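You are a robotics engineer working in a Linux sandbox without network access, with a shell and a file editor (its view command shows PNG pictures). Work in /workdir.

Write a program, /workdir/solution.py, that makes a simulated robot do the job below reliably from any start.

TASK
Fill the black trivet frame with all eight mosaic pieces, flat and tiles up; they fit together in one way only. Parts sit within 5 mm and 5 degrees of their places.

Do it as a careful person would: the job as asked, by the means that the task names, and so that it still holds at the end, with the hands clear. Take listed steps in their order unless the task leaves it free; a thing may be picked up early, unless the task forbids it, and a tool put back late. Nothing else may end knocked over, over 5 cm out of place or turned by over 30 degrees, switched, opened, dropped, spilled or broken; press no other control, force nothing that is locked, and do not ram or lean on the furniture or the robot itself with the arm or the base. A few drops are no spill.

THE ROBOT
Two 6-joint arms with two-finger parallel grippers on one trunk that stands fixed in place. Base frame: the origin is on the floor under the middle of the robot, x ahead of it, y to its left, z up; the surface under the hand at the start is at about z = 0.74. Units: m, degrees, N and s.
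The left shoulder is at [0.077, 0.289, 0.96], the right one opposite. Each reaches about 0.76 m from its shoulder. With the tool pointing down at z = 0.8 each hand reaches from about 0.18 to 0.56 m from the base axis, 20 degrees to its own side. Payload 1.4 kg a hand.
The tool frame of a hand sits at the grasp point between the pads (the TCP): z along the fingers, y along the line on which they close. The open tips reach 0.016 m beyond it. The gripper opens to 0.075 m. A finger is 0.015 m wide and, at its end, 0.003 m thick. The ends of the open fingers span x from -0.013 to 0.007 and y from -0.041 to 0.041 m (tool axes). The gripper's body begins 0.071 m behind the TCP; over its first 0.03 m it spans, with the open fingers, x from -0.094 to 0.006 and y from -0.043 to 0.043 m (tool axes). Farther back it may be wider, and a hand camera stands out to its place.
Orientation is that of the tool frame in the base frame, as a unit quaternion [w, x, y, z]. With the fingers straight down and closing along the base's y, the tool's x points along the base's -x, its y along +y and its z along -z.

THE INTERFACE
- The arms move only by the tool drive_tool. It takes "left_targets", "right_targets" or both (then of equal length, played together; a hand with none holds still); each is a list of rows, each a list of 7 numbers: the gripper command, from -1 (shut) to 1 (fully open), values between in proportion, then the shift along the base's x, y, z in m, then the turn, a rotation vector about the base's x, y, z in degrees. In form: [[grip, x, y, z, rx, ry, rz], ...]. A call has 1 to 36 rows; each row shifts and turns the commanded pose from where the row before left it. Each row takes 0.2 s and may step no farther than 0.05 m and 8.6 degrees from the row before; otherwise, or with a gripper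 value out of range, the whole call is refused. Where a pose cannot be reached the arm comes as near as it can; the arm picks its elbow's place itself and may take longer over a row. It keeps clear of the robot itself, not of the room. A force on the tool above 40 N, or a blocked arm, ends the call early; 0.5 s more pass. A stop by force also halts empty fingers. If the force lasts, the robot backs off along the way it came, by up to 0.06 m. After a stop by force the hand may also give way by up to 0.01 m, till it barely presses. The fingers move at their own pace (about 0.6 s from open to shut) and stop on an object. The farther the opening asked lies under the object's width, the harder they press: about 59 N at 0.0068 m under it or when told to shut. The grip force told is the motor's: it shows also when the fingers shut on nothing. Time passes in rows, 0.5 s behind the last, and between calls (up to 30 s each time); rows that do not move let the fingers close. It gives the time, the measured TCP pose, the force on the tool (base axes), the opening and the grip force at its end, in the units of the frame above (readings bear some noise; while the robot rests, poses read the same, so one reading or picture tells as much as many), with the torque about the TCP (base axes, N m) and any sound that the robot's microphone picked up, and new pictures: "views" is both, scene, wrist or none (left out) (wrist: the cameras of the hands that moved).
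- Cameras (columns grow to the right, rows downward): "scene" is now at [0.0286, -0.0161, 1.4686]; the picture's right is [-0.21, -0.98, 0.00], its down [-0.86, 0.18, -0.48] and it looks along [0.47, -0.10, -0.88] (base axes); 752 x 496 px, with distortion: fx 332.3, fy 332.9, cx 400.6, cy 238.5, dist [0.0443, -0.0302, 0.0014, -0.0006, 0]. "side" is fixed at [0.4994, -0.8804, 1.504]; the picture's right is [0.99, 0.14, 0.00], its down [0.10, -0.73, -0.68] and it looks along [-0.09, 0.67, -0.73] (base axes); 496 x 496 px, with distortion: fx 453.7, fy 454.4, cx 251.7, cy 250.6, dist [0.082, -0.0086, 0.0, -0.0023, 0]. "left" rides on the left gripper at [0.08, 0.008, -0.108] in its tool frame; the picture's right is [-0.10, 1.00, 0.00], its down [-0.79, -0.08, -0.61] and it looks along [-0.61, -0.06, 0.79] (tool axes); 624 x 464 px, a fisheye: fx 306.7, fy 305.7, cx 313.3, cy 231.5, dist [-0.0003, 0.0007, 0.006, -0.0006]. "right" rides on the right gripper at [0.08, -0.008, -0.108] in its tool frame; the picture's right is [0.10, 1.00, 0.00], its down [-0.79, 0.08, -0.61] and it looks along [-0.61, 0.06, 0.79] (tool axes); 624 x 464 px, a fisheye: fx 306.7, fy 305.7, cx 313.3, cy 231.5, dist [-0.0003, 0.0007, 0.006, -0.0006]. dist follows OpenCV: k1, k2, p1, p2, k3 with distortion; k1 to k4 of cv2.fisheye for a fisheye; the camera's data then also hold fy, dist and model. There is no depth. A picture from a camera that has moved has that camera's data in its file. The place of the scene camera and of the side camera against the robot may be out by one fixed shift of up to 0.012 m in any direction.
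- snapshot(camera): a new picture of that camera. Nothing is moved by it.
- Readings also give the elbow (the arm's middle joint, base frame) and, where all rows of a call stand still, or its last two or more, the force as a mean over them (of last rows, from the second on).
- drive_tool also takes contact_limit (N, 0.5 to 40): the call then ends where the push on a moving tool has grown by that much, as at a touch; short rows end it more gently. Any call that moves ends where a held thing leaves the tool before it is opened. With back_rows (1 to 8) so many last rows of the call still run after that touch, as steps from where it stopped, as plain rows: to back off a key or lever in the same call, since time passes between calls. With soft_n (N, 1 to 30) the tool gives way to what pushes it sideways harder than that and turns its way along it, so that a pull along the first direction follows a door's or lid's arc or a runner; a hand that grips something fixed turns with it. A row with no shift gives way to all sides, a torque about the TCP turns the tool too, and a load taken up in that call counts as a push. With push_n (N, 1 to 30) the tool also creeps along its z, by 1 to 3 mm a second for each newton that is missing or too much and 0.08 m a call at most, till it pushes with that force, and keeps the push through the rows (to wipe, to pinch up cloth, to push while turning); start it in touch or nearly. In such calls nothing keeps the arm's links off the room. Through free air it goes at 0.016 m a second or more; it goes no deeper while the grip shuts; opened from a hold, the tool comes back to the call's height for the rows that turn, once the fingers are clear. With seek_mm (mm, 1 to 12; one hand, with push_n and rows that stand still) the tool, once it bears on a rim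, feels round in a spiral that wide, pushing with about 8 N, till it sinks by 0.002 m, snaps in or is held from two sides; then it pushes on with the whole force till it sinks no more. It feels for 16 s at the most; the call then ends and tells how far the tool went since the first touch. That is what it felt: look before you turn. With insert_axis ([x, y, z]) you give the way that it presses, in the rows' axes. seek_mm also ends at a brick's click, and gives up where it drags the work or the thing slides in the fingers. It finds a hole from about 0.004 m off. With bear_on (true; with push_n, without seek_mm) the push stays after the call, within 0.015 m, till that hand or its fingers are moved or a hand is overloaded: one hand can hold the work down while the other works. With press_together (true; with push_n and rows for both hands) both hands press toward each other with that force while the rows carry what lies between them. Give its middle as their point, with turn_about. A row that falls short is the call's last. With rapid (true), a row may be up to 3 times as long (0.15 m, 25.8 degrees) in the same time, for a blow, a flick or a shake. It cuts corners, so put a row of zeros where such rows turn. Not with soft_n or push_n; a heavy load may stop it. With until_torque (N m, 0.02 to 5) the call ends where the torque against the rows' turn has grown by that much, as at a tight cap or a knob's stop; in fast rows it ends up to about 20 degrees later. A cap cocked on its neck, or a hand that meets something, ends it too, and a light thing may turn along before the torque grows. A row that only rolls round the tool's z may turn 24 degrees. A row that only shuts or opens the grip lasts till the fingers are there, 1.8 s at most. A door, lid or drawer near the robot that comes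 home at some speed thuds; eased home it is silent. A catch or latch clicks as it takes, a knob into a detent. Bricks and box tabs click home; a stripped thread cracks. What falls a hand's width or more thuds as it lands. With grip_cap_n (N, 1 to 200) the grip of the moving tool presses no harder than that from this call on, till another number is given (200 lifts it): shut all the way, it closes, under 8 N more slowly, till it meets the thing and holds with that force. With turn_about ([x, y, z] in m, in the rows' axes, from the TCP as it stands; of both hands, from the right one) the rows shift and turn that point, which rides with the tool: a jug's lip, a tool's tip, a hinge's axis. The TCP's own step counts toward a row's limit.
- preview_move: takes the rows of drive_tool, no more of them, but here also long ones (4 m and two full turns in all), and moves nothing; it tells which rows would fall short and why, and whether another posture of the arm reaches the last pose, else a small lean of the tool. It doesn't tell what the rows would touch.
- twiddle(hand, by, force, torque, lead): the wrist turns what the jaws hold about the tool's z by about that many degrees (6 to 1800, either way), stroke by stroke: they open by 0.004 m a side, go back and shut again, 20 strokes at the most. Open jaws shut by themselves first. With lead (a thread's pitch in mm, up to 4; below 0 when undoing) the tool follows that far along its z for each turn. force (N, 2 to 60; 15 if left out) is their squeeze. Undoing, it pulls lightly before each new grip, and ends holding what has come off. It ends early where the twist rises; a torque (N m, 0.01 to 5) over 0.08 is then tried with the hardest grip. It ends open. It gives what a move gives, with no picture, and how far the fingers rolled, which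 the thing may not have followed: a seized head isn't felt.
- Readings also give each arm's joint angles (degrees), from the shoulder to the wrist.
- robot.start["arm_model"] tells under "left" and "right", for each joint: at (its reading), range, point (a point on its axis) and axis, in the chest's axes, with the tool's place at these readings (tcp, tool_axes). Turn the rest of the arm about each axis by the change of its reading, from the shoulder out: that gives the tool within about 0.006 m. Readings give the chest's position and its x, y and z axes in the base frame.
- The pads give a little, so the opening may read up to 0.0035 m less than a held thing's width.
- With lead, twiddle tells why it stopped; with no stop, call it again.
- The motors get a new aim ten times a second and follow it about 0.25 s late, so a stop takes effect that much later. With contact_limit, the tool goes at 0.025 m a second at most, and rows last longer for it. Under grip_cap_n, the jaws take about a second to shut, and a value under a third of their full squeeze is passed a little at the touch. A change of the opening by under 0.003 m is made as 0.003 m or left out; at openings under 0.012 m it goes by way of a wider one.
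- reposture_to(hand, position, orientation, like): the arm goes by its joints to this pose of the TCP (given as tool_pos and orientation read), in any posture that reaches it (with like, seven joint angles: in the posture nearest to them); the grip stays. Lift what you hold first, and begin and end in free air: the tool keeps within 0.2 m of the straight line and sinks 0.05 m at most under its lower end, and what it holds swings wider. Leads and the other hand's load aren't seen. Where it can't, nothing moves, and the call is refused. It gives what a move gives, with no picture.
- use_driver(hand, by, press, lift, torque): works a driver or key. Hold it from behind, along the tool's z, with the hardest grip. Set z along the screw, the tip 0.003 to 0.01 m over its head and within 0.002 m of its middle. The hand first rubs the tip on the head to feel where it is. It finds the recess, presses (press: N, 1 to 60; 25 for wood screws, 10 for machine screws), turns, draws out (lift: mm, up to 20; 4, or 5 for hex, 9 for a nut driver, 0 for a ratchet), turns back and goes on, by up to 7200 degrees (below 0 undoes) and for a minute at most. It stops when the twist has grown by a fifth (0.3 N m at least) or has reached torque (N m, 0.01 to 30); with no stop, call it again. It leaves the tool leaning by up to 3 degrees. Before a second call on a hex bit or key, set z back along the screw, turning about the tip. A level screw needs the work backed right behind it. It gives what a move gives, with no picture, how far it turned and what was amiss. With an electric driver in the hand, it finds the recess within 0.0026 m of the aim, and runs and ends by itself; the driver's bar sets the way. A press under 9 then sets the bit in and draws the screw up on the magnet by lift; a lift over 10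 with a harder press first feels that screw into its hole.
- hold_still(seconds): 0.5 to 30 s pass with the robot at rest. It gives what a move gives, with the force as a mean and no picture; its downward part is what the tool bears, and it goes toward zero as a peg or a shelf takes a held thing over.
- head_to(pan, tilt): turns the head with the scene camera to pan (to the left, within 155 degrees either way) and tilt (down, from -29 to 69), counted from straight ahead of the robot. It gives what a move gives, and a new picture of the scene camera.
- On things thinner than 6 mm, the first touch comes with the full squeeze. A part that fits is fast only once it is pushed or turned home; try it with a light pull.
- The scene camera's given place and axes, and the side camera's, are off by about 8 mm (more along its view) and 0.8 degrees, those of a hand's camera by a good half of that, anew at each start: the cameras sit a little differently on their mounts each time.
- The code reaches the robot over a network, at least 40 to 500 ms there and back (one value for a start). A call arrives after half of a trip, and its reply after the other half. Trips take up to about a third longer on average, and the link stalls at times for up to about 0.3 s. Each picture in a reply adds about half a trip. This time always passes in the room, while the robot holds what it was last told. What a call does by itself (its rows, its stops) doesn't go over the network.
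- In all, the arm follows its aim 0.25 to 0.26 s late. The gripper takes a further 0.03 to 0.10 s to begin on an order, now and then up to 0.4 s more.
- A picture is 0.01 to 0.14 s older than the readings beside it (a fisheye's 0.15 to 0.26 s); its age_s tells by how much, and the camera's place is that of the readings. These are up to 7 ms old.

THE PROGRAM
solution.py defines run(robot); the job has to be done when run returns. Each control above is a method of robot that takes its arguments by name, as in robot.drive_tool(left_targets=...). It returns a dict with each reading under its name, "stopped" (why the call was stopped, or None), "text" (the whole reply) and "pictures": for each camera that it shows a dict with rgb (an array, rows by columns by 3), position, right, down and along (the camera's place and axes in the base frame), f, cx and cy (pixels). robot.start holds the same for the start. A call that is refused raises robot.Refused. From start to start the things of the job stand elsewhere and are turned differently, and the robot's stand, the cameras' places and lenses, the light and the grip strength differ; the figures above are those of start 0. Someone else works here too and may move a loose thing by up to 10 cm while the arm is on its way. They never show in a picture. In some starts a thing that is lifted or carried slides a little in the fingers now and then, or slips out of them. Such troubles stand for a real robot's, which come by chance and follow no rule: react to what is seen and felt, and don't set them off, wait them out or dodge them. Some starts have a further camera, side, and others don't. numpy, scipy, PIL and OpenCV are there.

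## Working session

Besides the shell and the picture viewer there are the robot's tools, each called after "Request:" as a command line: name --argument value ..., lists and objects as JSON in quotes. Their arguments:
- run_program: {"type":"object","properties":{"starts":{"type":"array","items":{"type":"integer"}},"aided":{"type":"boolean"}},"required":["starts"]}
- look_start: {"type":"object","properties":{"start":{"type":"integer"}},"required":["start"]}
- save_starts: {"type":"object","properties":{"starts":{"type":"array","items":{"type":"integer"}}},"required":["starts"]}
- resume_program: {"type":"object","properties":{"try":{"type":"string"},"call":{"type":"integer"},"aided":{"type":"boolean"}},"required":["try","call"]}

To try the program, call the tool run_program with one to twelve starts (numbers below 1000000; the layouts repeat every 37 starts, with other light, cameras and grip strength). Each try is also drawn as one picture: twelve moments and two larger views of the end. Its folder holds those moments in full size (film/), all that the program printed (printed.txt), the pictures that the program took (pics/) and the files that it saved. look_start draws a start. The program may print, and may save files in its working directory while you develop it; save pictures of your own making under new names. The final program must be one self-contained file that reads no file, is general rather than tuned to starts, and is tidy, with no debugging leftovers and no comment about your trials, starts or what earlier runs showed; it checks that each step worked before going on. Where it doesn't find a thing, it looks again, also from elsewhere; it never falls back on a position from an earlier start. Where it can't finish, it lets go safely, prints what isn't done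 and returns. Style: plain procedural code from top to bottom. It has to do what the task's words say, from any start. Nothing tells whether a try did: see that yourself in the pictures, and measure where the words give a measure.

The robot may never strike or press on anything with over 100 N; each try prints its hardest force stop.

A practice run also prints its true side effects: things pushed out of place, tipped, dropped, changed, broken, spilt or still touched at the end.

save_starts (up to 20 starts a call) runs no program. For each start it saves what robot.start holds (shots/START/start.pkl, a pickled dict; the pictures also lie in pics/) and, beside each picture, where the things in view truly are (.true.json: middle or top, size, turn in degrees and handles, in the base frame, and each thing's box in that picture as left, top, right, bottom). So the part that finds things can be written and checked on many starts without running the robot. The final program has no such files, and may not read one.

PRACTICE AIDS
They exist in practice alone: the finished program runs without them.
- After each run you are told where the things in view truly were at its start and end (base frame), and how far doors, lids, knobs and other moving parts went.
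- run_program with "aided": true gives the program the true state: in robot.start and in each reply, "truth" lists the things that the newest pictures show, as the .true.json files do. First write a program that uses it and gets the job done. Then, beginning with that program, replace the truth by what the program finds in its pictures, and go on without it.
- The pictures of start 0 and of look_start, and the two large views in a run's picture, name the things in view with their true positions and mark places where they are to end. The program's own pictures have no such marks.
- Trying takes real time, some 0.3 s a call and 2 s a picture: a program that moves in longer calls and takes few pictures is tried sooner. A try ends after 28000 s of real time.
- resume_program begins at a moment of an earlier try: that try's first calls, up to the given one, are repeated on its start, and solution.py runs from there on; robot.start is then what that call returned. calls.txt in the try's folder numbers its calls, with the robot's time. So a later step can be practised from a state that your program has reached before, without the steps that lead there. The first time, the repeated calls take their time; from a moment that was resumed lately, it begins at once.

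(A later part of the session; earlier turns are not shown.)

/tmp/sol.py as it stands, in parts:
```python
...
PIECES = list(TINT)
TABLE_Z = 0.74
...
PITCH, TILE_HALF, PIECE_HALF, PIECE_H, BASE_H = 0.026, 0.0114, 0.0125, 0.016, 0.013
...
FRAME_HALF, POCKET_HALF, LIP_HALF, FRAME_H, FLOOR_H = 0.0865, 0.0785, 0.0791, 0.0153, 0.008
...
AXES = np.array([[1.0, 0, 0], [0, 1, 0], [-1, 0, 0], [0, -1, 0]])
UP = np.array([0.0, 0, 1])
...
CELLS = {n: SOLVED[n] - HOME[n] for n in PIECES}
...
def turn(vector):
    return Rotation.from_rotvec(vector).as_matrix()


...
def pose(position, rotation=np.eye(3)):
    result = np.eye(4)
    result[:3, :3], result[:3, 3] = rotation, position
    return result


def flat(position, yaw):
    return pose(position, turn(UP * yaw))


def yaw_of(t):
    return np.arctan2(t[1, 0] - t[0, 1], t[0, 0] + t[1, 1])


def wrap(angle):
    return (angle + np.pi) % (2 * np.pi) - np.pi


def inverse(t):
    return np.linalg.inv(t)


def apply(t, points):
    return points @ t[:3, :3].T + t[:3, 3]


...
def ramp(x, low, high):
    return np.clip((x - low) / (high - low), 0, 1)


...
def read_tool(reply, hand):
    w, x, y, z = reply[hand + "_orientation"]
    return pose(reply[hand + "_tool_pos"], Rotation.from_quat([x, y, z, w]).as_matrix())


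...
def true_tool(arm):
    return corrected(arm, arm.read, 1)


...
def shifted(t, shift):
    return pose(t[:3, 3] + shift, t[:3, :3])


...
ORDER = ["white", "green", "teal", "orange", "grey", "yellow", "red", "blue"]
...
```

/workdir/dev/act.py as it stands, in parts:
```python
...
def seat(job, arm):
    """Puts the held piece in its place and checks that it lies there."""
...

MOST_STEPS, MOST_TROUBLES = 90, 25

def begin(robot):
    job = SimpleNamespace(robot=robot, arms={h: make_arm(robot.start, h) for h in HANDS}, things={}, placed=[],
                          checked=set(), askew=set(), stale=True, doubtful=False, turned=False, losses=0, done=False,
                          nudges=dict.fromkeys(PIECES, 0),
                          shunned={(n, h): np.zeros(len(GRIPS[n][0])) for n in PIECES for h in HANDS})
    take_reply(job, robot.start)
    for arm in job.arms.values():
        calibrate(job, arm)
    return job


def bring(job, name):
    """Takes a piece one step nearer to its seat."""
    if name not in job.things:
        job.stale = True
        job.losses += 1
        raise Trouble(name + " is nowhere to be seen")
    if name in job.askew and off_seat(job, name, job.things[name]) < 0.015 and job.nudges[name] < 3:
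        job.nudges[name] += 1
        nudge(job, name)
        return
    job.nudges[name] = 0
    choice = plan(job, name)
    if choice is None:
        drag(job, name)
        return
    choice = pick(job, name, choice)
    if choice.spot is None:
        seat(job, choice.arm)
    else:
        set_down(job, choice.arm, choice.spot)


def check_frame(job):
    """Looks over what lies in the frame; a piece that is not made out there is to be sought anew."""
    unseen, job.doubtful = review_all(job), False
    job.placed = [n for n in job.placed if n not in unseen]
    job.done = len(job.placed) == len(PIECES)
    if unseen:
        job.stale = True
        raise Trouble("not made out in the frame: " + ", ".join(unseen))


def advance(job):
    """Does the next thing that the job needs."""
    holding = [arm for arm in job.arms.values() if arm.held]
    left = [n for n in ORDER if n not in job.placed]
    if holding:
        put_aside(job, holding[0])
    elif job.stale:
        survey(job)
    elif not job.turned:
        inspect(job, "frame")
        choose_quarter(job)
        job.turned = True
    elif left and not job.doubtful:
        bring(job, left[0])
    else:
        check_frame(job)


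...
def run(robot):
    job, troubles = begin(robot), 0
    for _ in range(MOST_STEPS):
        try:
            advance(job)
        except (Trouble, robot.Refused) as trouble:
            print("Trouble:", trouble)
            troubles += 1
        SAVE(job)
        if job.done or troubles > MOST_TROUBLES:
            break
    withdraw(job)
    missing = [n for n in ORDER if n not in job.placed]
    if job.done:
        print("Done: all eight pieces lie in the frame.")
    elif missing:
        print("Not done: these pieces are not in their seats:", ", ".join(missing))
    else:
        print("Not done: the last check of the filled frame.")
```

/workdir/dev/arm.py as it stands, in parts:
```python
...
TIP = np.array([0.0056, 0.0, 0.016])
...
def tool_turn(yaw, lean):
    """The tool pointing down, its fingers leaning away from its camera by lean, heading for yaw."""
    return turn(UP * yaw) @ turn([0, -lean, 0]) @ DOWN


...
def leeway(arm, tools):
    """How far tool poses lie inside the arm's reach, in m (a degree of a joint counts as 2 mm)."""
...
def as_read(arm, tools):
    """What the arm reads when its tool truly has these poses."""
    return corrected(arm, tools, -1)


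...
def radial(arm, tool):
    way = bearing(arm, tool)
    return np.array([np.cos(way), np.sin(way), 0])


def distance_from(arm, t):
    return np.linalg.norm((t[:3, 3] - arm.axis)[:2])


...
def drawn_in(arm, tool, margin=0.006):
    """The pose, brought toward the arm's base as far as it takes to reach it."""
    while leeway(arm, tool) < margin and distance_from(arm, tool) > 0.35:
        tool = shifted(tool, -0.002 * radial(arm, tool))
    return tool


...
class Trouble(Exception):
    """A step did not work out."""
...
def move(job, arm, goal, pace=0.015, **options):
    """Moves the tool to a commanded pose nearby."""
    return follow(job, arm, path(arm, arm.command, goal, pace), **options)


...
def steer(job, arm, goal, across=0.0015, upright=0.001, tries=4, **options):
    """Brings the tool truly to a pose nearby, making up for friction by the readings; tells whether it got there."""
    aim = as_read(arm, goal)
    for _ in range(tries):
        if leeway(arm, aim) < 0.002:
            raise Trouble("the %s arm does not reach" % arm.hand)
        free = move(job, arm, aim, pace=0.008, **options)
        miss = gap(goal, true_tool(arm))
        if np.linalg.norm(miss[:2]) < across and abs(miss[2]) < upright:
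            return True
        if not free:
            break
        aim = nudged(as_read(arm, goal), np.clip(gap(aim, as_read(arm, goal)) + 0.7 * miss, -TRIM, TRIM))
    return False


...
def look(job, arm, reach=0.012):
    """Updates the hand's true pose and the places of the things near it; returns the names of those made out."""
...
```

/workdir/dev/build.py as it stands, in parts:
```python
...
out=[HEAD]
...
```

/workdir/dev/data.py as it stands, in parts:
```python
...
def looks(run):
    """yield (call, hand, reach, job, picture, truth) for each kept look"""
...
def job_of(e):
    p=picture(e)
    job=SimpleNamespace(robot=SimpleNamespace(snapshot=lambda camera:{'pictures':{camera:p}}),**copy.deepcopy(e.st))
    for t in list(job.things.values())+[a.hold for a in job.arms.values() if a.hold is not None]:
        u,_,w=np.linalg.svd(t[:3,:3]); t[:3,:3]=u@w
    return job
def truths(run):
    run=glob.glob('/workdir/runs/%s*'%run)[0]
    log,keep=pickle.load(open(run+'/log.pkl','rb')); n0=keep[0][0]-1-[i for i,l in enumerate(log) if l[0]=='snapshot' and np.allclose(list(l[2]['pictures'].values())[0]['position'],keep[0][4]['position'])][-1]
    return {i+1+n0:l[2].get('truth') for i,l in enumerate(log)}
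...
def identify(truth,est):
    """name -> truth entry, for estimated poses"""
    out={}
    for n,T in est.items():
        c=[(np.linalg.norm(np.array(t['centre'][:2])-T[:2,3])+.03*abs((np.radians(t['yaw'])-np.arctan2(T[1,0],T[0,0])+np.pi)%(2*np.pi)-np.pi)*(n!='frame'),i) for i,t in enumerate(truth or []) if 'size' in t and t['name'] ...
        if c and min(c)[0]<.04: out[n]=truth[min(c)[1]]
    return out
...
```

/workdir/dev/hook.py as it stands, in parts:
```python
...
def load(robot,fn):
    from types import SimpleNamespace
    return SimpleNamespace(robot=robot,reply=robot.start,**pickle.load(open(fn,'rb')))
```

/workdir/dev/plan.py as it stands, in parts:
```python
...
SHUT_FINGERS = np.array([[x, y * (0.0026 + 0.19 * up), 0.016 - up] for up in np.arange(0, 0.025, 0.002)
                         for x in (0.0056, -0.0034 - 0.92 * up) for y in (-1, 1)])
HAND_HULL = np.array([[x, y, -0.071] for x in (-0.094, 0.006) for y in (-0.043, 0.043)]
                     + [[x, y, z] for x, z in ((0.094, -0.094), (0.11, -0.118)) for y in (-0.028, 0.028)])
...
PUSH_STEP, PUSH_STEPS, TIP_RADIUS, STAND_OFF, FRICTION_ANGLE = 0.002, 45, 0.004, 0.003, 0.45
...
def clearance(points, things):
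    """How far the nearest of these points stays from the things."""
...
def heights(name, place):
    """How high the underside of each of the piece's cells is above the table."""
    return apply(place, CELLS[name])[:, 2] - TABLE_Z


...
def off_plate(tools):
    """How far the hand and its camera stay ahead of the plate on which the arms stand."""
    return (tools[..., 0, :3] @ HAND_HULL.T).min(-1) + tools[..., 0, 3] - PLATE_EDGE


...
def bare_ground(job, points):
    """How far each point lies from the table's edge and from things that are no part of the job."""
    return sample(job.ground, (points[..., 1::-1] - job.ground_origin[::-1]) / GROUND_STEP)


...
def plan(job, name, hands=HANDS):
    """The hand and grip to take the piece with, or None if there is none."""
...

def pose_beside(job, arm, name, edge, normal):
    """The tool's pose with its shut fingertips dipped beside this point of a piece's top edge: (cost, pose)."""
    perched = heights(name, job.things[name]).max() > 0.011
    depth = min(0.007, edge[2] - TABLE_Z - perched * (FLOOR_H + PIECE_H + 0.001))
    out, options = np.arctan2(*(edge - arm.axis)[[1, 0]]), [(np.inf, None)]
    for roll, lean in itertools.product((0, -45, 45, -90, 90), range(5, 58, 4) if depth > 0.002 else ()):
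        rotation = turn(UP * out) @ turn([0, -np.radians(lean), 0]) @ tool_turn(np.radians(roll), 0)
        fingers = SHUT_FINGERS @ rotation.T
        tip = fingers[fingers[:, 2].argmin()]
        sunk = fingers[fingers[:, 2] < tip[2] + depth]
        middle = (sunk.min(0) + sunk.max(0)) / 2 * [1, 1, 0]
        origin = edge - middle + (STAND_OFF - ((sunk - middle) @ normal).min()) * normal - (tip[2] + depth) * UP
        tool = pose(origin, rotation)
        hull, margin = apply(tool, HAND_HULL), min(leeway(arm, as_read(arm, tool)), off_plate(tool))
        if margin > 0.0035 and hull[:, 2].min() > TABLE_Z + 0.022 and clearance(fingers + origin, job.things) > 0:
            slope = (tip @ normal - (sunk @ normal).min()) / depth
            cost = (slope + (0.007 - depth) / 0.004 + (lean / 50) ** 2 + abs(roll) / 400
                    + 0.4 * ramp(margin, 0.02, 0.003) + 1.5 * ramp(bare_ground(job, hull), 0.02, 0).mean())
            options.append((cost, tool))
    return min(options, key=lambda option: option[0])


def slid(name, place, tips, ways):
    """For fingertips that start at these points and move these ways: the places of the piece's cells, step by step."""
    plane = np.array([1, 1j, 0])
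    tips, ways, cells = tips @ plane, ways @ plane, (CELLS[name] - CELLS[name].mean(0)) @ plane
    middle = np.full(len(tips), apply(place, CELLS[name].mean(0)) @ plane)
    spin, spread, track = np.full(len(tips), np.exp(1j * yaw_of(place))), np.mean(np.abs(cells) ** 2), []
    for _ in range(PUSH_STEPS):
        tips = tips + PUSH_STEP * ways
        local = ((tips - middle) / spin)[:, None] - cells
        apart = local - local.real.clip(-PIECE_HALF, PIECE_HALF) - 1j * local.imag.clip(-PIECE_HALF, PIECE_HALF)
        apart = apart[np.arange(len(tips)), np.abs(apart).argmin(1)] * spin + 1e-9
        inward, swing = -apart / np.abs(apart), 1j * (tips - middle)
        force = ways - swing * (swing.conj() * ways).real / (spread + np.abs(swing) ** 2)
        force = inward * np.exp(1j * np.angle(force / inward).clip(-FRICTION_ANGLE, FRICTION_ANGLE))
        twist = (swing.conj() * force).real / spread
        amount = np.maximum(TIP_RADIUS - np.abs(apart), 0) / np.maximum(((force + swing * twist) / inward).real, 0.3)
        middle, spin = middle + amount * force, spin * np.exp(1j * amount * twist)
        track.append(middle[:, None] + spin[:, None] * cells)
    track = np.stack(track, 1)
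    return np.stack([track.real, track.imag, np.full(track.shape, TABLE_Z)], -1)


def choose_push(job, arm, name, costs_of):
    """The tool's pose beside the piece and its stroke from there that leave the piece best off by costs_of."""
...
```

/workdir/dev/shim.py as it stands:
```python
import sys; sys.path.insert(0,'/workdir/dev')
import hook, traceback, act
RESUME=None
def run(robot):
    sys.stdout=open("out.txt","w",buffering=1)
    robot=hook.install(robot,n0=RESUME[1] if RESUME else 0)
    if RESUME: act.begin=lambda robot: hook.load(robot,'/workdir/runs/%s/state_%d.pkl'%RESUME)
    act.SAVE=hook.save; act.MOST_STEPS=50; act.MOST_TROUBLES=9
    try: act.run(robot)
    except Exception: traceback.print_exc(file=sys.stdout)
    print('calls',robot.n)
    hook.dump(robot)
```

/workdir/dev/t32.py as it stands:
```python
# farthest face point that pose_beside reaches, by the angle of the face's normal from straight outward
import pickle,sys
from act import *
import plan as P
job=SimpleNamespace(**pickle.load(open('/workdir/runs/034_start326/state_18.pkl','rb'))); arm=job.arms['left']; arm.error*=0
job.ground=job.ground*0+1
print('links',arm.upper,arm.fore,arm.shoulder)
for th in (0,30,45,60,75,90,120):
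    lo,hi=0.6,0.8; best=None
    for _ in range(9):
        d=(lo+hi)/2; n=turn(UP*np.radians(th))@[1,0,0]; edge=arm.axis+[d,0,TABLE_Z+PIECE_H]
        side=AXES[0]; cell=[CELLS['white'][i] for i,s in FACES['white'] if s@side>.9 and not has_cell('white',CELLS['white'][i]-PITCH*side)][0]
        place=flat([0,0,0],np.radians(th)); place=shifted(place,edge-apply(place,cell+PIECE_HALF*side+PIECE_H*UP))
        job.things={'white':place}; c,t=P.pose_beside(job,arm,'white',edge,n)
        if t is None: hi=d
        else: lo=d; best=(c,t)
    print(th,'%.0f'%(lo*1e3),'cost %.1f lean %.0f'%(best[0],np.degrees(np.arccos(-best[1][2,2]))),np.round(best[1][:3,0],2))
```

```bash
cd /workdir/dev; mkdir -p old/pre_far && cp {vis,arm,plan,act}.py old/pre_far/ && cat > t34.py <<'EOF'
# friction angle that explains the logged drags
import sys,re,glob,pickle
from act import *
import plan as P, data
np.set_printoptions(precision=1,suppress=True,linewidth=200)
FA=(0.05,0.2,0.35,0.5,0.65,0.8); tot=[]
for run in sorted(sum((glob.glob('/workdir/runs/%s*'%r) for r in sys.argv[1:]),[])):
    txt=open(run+'/out.txt').read(); ev=re.findall(r'\[(\d+)\]   push (\w+) at \[(.*?)\] by \[(.*?)\].*\n(?:.*\n)??\[\d+\]   pushed \[(.*?)\]',txt)
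    if not ev: continue
    log,keep=pickle.load(open(run+'/log.pkl','rb')); TR=data.truths(run.split('/')[-1])
    for n,name,at,by,went in ev:
        n=int(n); after=[k for k in keep if k[0]>n][0]; before=[k for k in keep if k[0]<n][-1]
        if name in after[3]['askew']: continue
        t0=data.identify(TR[before[0]],before[3]['things']).get(name); t1=data.identify(TR[after[0]],{name:after[3]['things'][name]}).get(name)
        if not t0 or not t1: continue
        stroke=np.array(by.split(),float)*1e-3; went=np.array(went.split(),float)[:3]*[1e-3,1e-3,0]
        p0,p1=[flat([*t['centre'][:2],TABLE_Z],np.radians(t['yaw'])) for t in (t0,t1)]
        hand=after[1]; a=after[3]['arms'][hand]; a.read=read_tool(log[n-1][2],hand); m=shifted(after[3]['things'][name],-0.6*stroke)
        f=apply(p0@inverse(m)@true_tool(a),SHUT_FINGERS); f=f[f[:,2]<max(TABLE_Z+PIECE_H,f[:,2].min()+.002)]
        loc=np.abs(apply(inverse(p0),f)[:,None,:2]-CELLS[name][:,:2]).max(-1); i,j=np.unravel_index(loc.argmin(),loc.shape)
        rel=apply(inverse(p0),f[i])-CELLS[name][j]; side=AXES[(AXES@rel).argmax()]
        start=f[i]+p0[:3,:3]@side*TIP_RADIUS; errs=[]
        for fa in FA:
            P.FRICTION_ANGLE=fa; tr=P.slid(name,p0,start[None],(went/np.linalg.norm(went))[None])[0]
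            errs.append(np.sqrt(((tr-apply(p1,CELLS[name]))[...,:2]**2).sum(-1).mean(-1)).min()*1e3)
        nrm=p0[:3,:3]@side; tot.append(errs)
        print(run[-12:],n,name,'len %.0f slant %.0f'%(np.linalg.norm(went)*1e3,np.degrees(np.arccos(-nrm@went/np.linalg.norm(went)))),'turn %.0f'%np.degrees(wrap(yaw_of(p1)-yaw_of(p0))),np.array(errs))
print(np.mean(tot,0))
EOF
python t34.py 028 029 034 | tail -22
```

```text
029_start107 68 green len 88 slant 70 turn 10 [30.7 30.4 30.3 30.3 29.6 30. ]
029_start139 128 orange len 35 slant 89 turn 6 [16.3 14.7 13.5 12.7 12.4 12.3]
029_start139 141 orange len 91 slant 41 turn 1 [10.1 10.3 10.5 11.   9.6  7.8]
029_start139 156 orange len 31 slant 6 turn -5 [10.8 10.5 10.4 10.4 10.4 10.4]
029_start139 198 orange len 87 slant 90 turn -1 [16.9 16.1 16.1 16.1 16.1 16.1]
029_start176 139 orange len 34 slant 88 turn 8 [10.8  9.5  8.7  8.3  8.3  8.3]
029_start176 153 orange len 40 slant 39 turn -15 [2.8 3.4 4.1 4.7 5.1 5.4]
029_start176 166 orange len 32 slant 10 turn -10 [12.9 12.2 11.7 11.4 11.2 11.1]
029_start176 180 orange len 54 slant 87 turn 11 [24.2 21.6 19.1 16.9 15.5 15.1]
029_start176 195 orange len 74 slant 5 turn 7 [7.  9.3 9.4 9.4 9.4 9.4]
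/029_start65 165 orange len 34 slant 89 turn 10 [9.2 7.9 7.  6.7 6.7 6.7]
/029_start65 180 orange len 47 slant 40 turn -14 [2.6 3.1 3.8 4.3 4.8 5.1]
/029_start65 193 orange len 32 slant 10 turn -6 [11.9 11.5 11.2 11.  10.9 10.9]
/029_start65 206 orange len 87 slant 21 turn -1 [28.1 26.7 24.4 23.1 22.4 22.3]
/029_start65 221 orange len 87 slant 11 turn 2 [ 8.1 11.9 13.7 13.7 13.7 13.7]
/029_start70 62 green len 87 slant 71 turn 7 [30.3 30.  29.8 29.7 29.9 29.7]
034_start324 23 white len 38 slant 22 turn -22 [ 6.5  6.9  7.6  8.6  9.7 10.7]
034_start324 36 white len 12 slant 22 turn -6 [1.6 1.6 1.7 1.9 2.1 2.3]
034_start328 190 grey len 87 slant 88 turn -1 [25.  23.7 22.4 21.1 20.1 20.1]
034_start329 69 green len 86 slant 72 turn 11 [28.5 28.2 27.8 27.6 27.7 28. ]
034_start332 191 orange len 86 slant 52 turn -9 [5.4 5.5 5.8 6.  6.6 8.8]
[5.6 5.5 5.4 5.4 5.3 5.4]
```

```bash
cd /workdir && python - <<'EOF'
def sub(path, a, b):
    s=open(path).read()
    assert s.count(a)==1, (path,a,s.count(a))
    open(path,'w').write(s.replace(a,b))
p='dev/plan.py'
s=open(p).read()
i,j=s.index('def pose_beside'),s.index('def slid')
s=s[:i]+'''def pose_beside(job, arm, name, edge, normal):
    """The tool's pose with its shut fingertips dipped beside this point of a piece's top edge: (cost, pose).

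    At the end of the arm's reach the slanting fingers only bite over the edge, and rest on it."""
    perched = heights(name, job.things[name]).max() > 0.011
    depth = min(0.007, edge[2] - TABLE_Z - perched * (FLOOR_H + PIECE_H + 0.001))
    out, options = np.arctan2(*(edge - arm.axis)[[1, 0]]), [(np.inf, None)]
    ways = [(roll, lean, depth, STAND_OFF) for roll in (0, -45, 45, -90, 90) for lean in range(5, 66, 4)]
    ways += [(roll, lean, 0.003, 0.0005) for roll in (-90, 90) for lean in range(49, 66, 4) if not perched]
    for roll, lean, bite, stand_off in ways if depth > 0.002 else ():
        rotation = turn(UP * out) @ turn([0, -np.radians(lean), 0]) @ tool_turn(np.radians(roll), 0)
        fingers = SHUT_FINGERS @ rotation.T
        tip = fingers[fingers[:, 2].argmin()]
        sunk = fingers[fingers[:, 2] < tip[2] + bite]
        middle = (sunk.min(0) + sunk.max(0)) / 2 * [1, 1, 0]
        origin = edge - middle + (stand_off - ((sunk - middle) @ normal).min()) * normal - (tip[2] + bite) * UP
        tool = pose(origin - (depth - bite) * UP, rotation)
        hull, margin = apply(tool, HAND_HULL), min(leeway(arm, as_read(arm, tool)), off_plate(tool))
        lowest = hull[:, 2].min() - TABLE_Z
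        if margin > 0.0035 and lowest > 0.01 and clearance(fingers + origin, job.things) > -0.001 * (bite < depth):
            slope = (tip @ normal - (sunk @ normal).min()) / bite
            cost = (slope + (0.007 - bite) / 0.004 + (lean / 50) ** 2 + abs(roll) / 400 + 3 * ramp(lowest, 0.023, 0.013)
                    + 0.4 * ramp(margin, 0.02, 0.003) + 1.5 * ramp(bare_ground(job, hull), 0.02, 0).mean())
            options.append((cost, tool))
    return min(options, key=lambda option: option[0])


'''+s[j:]
open(p,'w').write(s)
a='dev/arm.py'
sub(a,'''    for _ in range(tries):
        if leeway(arm, aim) < 0.002:
            raise Trouble("the %s arm does not reach" % arm.hand)
        free = move(job, arm, aim, pace=0.008, **options)
''','''    if leeway(arm, aim) < -0.002:
        raise Trouble("the %s arm does not reach" % arm.hand)
    for _ in range(tries):
        free = move(job, arm, drawn_in(arm, aim, 0.002), pace=0.008, **options)
''')
EOF
cd dev; python t32.py; cat > t35.py <<'EOF'
import sys,time
from act import *
import data
np.set_printoptions(precision=1,suppress=True,linewidth=200)
run=sys.argv[1]
for e in data.looks(run):
    if str(e.n) not in sys.argv[3:]: continue
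    name=sys.argv[2]
    job=data.job_of(e); a=job.arms[e.hand]; look(job,a,e.reach)
    st=pickle.load(open(sorted(glob.glob(glob.glob('/workdir/runs/%s*'%run)[0]+'/state_*.pkl'))[0],'rb')); job.ground=st['ground']; t=time.time()
    try:
        tool,stroke=choose_push(job,a,name,into_reach)
        print(e.n,'tip r %.0f'%(1e3*distance_from(a,tool@pose(TIP))),'lean %.0f'%np.degrees(np.arccos(-tool[2,2])),'stroke',stroke*1e3,'inward %.0f'%(-stroke@radial(a,tool)*1e3),'%.1fs'%(time.time()-t))
    except Trouble as x: print(e.n,x)
EOF
sed -i 's/^import sys,time/import sys,time,pickle,glob/' t35.py; python t35.py 034_start326 white 15 18 21 24; python t35.py 034_start324 white 15 18 20
```

```text
links 0.2640224611657121 0.25223625829765234 [0.02   0.9599]
0 739 cost 7.8 lean 61 [-0.  1. -0.]
30 737 cost 10.2 lean 61 [-0.  1. -0.]
45 737 cost 10.9 lean 61 [-0.  1. -0.]
60 739 cost 11.3 lean 61 [-0.  1. -0.]
75 741 cost 11.2 lean 61 [-0.  1. -0.]
90 744 cost 10.7 lean 61 [-0.  1. -0.]
120 747 cost 5.2 lean 61 [-0. -1. -0.]
15 tip r 748 lean 61 stroke [-88.6 -15.7   0. ] inward 87 1.3s
18 tip r 745 lean 61 stroke [-25.2 -69.6   0. ] inward 23 0.9s
21 tip r 746 lean 61 stroke [-88.6 -15.7   0. ] inward 88 1.2s
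24 tip r 745 lean 61 stroke [-25.3 -69.6   0. ] inward 23 1.1s
15 tip r 747 lean 61 stroke [-54.7 -55.6   0. ] inward 41 0.6s
18 tip r 747 lean 61 stroke [-49.1 -49.9   0. ] inward 37 0.6s
20 tip r 748 lean 61 stroke [-49.1 -49.9   0. ] inward 37 0.6s
```

```bash
cd /workdir && sed 's/^RESUME=None/RESUME=("034_start326",13)/; s/MOST_STEPS=50/MOST_STEPS=7/; s/MOST_TROUBLES=9/MOST_TROUBLES=3/' dev/shim.py > solution.py
```

```text
(no output)
```

Request:
resume_program --try "runs/034_start326" --call 13 --aided true

```text
start 326: the program ran to its end; ended at 276 s after 102 calls; force stops 0; side effects: none; picture: runs/035_start326/film.png
truly, at the start (base frame, m): trivet frame middle [0.519, -0.057, 0.747], turned -2.0 degrees; mosaic piece middle [0.357, -0.071, 0.748], turned -36.0 degrees; mosaic piece middle [0.668, 0.192, 0.748], turned -160.0 degrees; mosaic piece middle [0.391, -0.223, 0.748], turned -119.0 degrees; mosaic piece middle [0.523, 0.153, 0.748], turned -96.0 degrees; mosaic piece middle [0.374, -0.451, 0.748], turned -66.0 degrees; mosaic piece middle [0.41, 0.274, 0.748], turned -4.0 degrees; mosaic piece middle [0.561, -0.299, 0.748], turned -97.0 degrees; mosaic piece middle [0.407, 0.111, 0.748], turned 141.0 degrees
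truly, at the end (base frame, m): trivet frame middle [0.519, -0.057, 0.747], turned -2.0 degrees; mosaic piece middle [0.357, -0.071, 0.748], turned -36.0 degrees; mosaic piece middle [0.571, -0.045, 0.756], turned 179.0 degrees; mosaic piece middle [0.391, -0.223, 0.748], turned -119.0 degrees; mosaic piece middle [0.523, 0.153, 0.748], turned -96.0 degrees; mosaic piece middle [0.374, -0.451, 0.748], turned -66.0 degrees; mosaic piece middle [0.442, 0.262, 0.748], turned -149.0 degrees; mosaic piece middle [0.561, -0.299, 0.748], turned -97.0 degrees; mosaic piece middle [0.407, 0.111, 0.748], turned 141.0 degrees
truly, parts that move: gift carton back top flap turns from 90 (shut) to 0 (open) degrees: 0 at the start, 0 to 0 on the way, 0 at the end; gift carton back wall turns from 90 (shut) to 0 (open) degrees: 178 at the start, 178 to 178 on the way, 178 at the end; gift carton back bottom flap turns from 90 (shut) to 0 (open) degrees: 0 at the start, 0 to 0 on the way, 0 at the end; gift carton right top flap turns from 90 (shut) to 0 (open) degrees: -0 at the start, -0 to -0 on the way, -0 at the end; gift carton right wall turns from 90 (shut) to 0 (open) degrees: 2 at the start, 2 to 2 on the way, 2 at the end
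```

```bash
cd /workdir && sed 's/^RESUME=None/RESUME=("034_start324",13)/; s/MOST_STEPS=50/MOST_STEPS=7/; s/MOST_TROUBLES=9/MOST_TROUBLES=3/' dev/shim.py > solution.py
```

```text
(no output)
```

Request:
resume_program --try "runs/034_start324" --call 13 --aided true

```text
start 324: the program ran to its end; ended at 128 s after 41 calls; force stops 0; side effects: none; picture: runs/036_start324/film.png
truly, at the start (base frame, m): trivet frame middle [0.417, -0.308, 0.747], turned -82.0 degrees; mosaic piece middle [0.57, -0.411, 0.748], turned -90.0 degrees; mosaic piece middle [0.686, 0.049, 0.748], turned -121.0 degrees; mosaic piece middle [0.475, -0.646, 0.748], turned 178.0 degrees; mosaic piece middle [0.381, -0.116, 0.748], turned 145.0 degrees; mosaic piece middle [0.572, -0.283, 0.748], turned -17.0 degrees; mosaic piece middle [0.464, 0.165, 0.748], turned 140.0 degrees; mosaic piece middle [0.752, -0.545, 0.748], turned -147.0 degrees; mosaic piece middle [0.519, -0.071, 0.748], turned -15.0 degrees
truly, at the end (base frame, m): trivet frame middle [0.417, -0.308, 0.747], turned -82.0 degrees; mosaic piece middle [0.57, -0.411, 0.748], turned -90.0 degrees; mosaic piece middle [0.773, 0.009, 0.748], turned -72.0 degrees; mosaic piece middle [0.475, -0.646, 0.748], turned 178.0 degrees; mosaic piece middle [0.381, -0.116, 0.748], turned 145.0 degrees; mosaic piece middle [0.572, -0.283, 0.748], turned -17.0 degrees; mosaic piece middle [0.464, 0.165, 0.748], turned 140.0 degrees; mosaic piece middle [0.752, -0.545, 0.748], turned -147.0 degrees; mosaic piece middle [0.519, -0.071, 0.748], turned -15.0 degrees
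truly, parts that move: gift carton back top flap turns from 90 (shut) to 0 (open) degrees: 0 at the start, 0 to 0 on the way, 0 at the end; gift carton right top flap turns from 90 (shut) to 0 (open) degrees: -0 at the start, -0 to -0 on the way, -0 at the end; gift carton back wall turns from 90 (shut) to 0 (open) degrees: 178 at the start, 178 to 178 on the way, 178 at the end; gift carton right wall turns from 90 (shut) to 0 (open) degrees: 2 at the start, 2 to 2 on the way, 2 at the end; gift carton front top flap turns from 90 (shut) to 0 (open) degrees: 0 at the start, 0 to 0 on the way, 0 at the end
```

```bash
cd /workdir && cp dev/old/sol_031.py solution.py; for r in runs/035* runs/036*; do echo == $r; grep -E "push|Trouble|!call|plan|Error|seated" $r/out.txt | cut -c1-140 | head -20; done
```

```text
== runs/035_start326
[25]   push white at [ 1.4 -1.   2.7 -0.2 -0.7 -0.2] by [-25.2 -69.6   0. ] tool z [ 83.4  -8.6 -54.5]
[26]   pushed [-20.2 -65.1   5.8  -0.   -1.7   1.4]
[41]   push white at [ 1.2 -0.3  3.2 -0.2 -1.1 -0.1] by [-40.1  80.6   0. ] tool z [ 85.  -20.7 -48.5]
[42]   pushed [-39.3  77.    2.4  -0.   -1.2  -0.5]
[47] plan white left 35 lean 40 cost 18.2 direct
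[47] plan white left 35 lean 40 cost 18.2 direct
Trouble: no grip on white
[58]   push white at [-0.1 -0.5  0.8  0.  -0.1  0.1] by [-87.3  21.8   0. ] tool z [ 74.8  -9.9 -65.6]
[59]   pushed [-83.7  20.9   2.3  -0.2  -1.    0.4]
[61] plan white left 35 lean 40 cost 8.5 direct
[64] plan white left 35 lean 40 cost 8.0 direct
   !call 78 drive_tool stopped in row 4 (left hand): the force on the tool changed by as much as was asked; the commanded pose now li []
[98]   seated? white 48/0.97 col 0.81 rim 1.3 side 99.0 off 0.7
[98] plan green left 18 lean 5 cost 8.8 [0.4 0.3]
[100] plan green left 18 lean 5 cost 9.4 [0.4 0.3]
== runs/036_start324
[25]   push white at [ 0.   0.4  2.3 -0.2 -0.7  0.2] by [-49. -50.   0.] tool z [ 79.9 -25.5 -54.5]
[26]   pushed [-52.9 -48.2  -6.7   1.1   1.1  -0.5]
[40]   push white at [-0.5 -0.4 -0.8 -0.2 -0.  -0.1] by [-21.9 -33.5   0. ] tool z [ 74.5 -28.7 -60.2]
[41]   pushed [-22.4 -32.8  -1.7   0.5   0.3  -0.1]
Trouble: the fingertips cannot get at white
Trouble: the fingertips cannot get at white
Trouble: the fingertips cannot get at white
Trouble: the fingertips cannot get at white
```

```bash
cd /workdir && python - <<'EOF'
def sub(path, a, b):
    s=open(path).read()
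    assert s.count(a)==1, (path,a,s.count(a))
    open(path,'w').write(s.replace(a,b))
c='dev/act.py'
sub(c,'MOST_STEPS, MOST_TROUBLES = 90, 25','MOST_STEPS, MOST_TROUBLES, MOST_GOES = 120, 40, 18')
sub(c,'''                          nudges=dict.fromkeys(PIECES, 0),''','''                          nudges=dict.fromkeys(PIECES, 0), goes=dict.fromkeys(PIECES, 0),''')
sub(c,'''def bring(job, name):
    """Takes a piece one step nearer to its seat."""
''','''def pending(job):
    """The pieces that are neither in their seats nor given up, in their order."""
    return [n for n in ORDER if n not in job.placed and job.goes[n] < MOST_GOES]


def bring(job, name):
    """Takes a piece one step nearer to its seat."""
    job.goes[name] += 1
''')
sub(c,'''    job.done = len(job.placed) == len(PIECES)
''','''    job.done = not pending(job)
''')
sub(c,'''    left = [n for n in ORDER if n not in job.placed]
    if holding:''','''    if holding:''')
sub(c,'''    elif left and not job.doubtful:
        bring(job, left[0])''','''    elif pending(job) and not job.doubtful:
        bring(job, pending(job)[0])''')
sub(c,'''    if job.done:
        print("Done: all eight pieces lie in the frame.")
    elif missing:
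        print("Not done: these pieces are not in their seats:", ", ".join(missing))
''','''    if missing:
        print("Not done: these pieces are not in their seats:", ", ".join(missing))
    elif job.done:
        print("Done: all eight pieces lie in the frame.")
''')
p='dev/plan.py'
sub(p,'''            cost = (slope + (0.007 - bite) / 0.004 + (lean / 50) ** 2 + abs(roll) / 400 + 3 * ramp(lowest, 0.023, 0.013)
                    + 0.4 * ramp(margin, 0.02, 0.003) + 1.5 * ramp(bare_ground(job, hull), 0.02, 0).mean())''','''            cost = (slope + (0.007 - bite) / 0.004 + (lean / 50) ** 2 + abs(roll) / 400
                    + 3 * ramp(lowest, 0.023, 0.013) + 0.4 * ramp(margin, 0.02, 0.003)
                    + 1.5 * ramp(bare_ground(job, hull), 0.02, 0).mean())''')
EOF
python dev/build.py /tmp/sol.py; sed -i 's/act.MOST_STEPS=50; act.MOST_TROUBLES=9/act.MOST_STEPS=60; act.MOST_TROUBLES=14; act.MOST_GOES=10/' dev/shim.py; cp dev/shim.py solution.py; grep -n "RESUME=\|MOST" solution.py
```

```text
1610 lines; long: []
3:RESUME=None
8:    act.SAVE=hook.save; act.MOST_STEPS=60; act.MOST_TROUBLES=14; act.MOST_GOES=10
```

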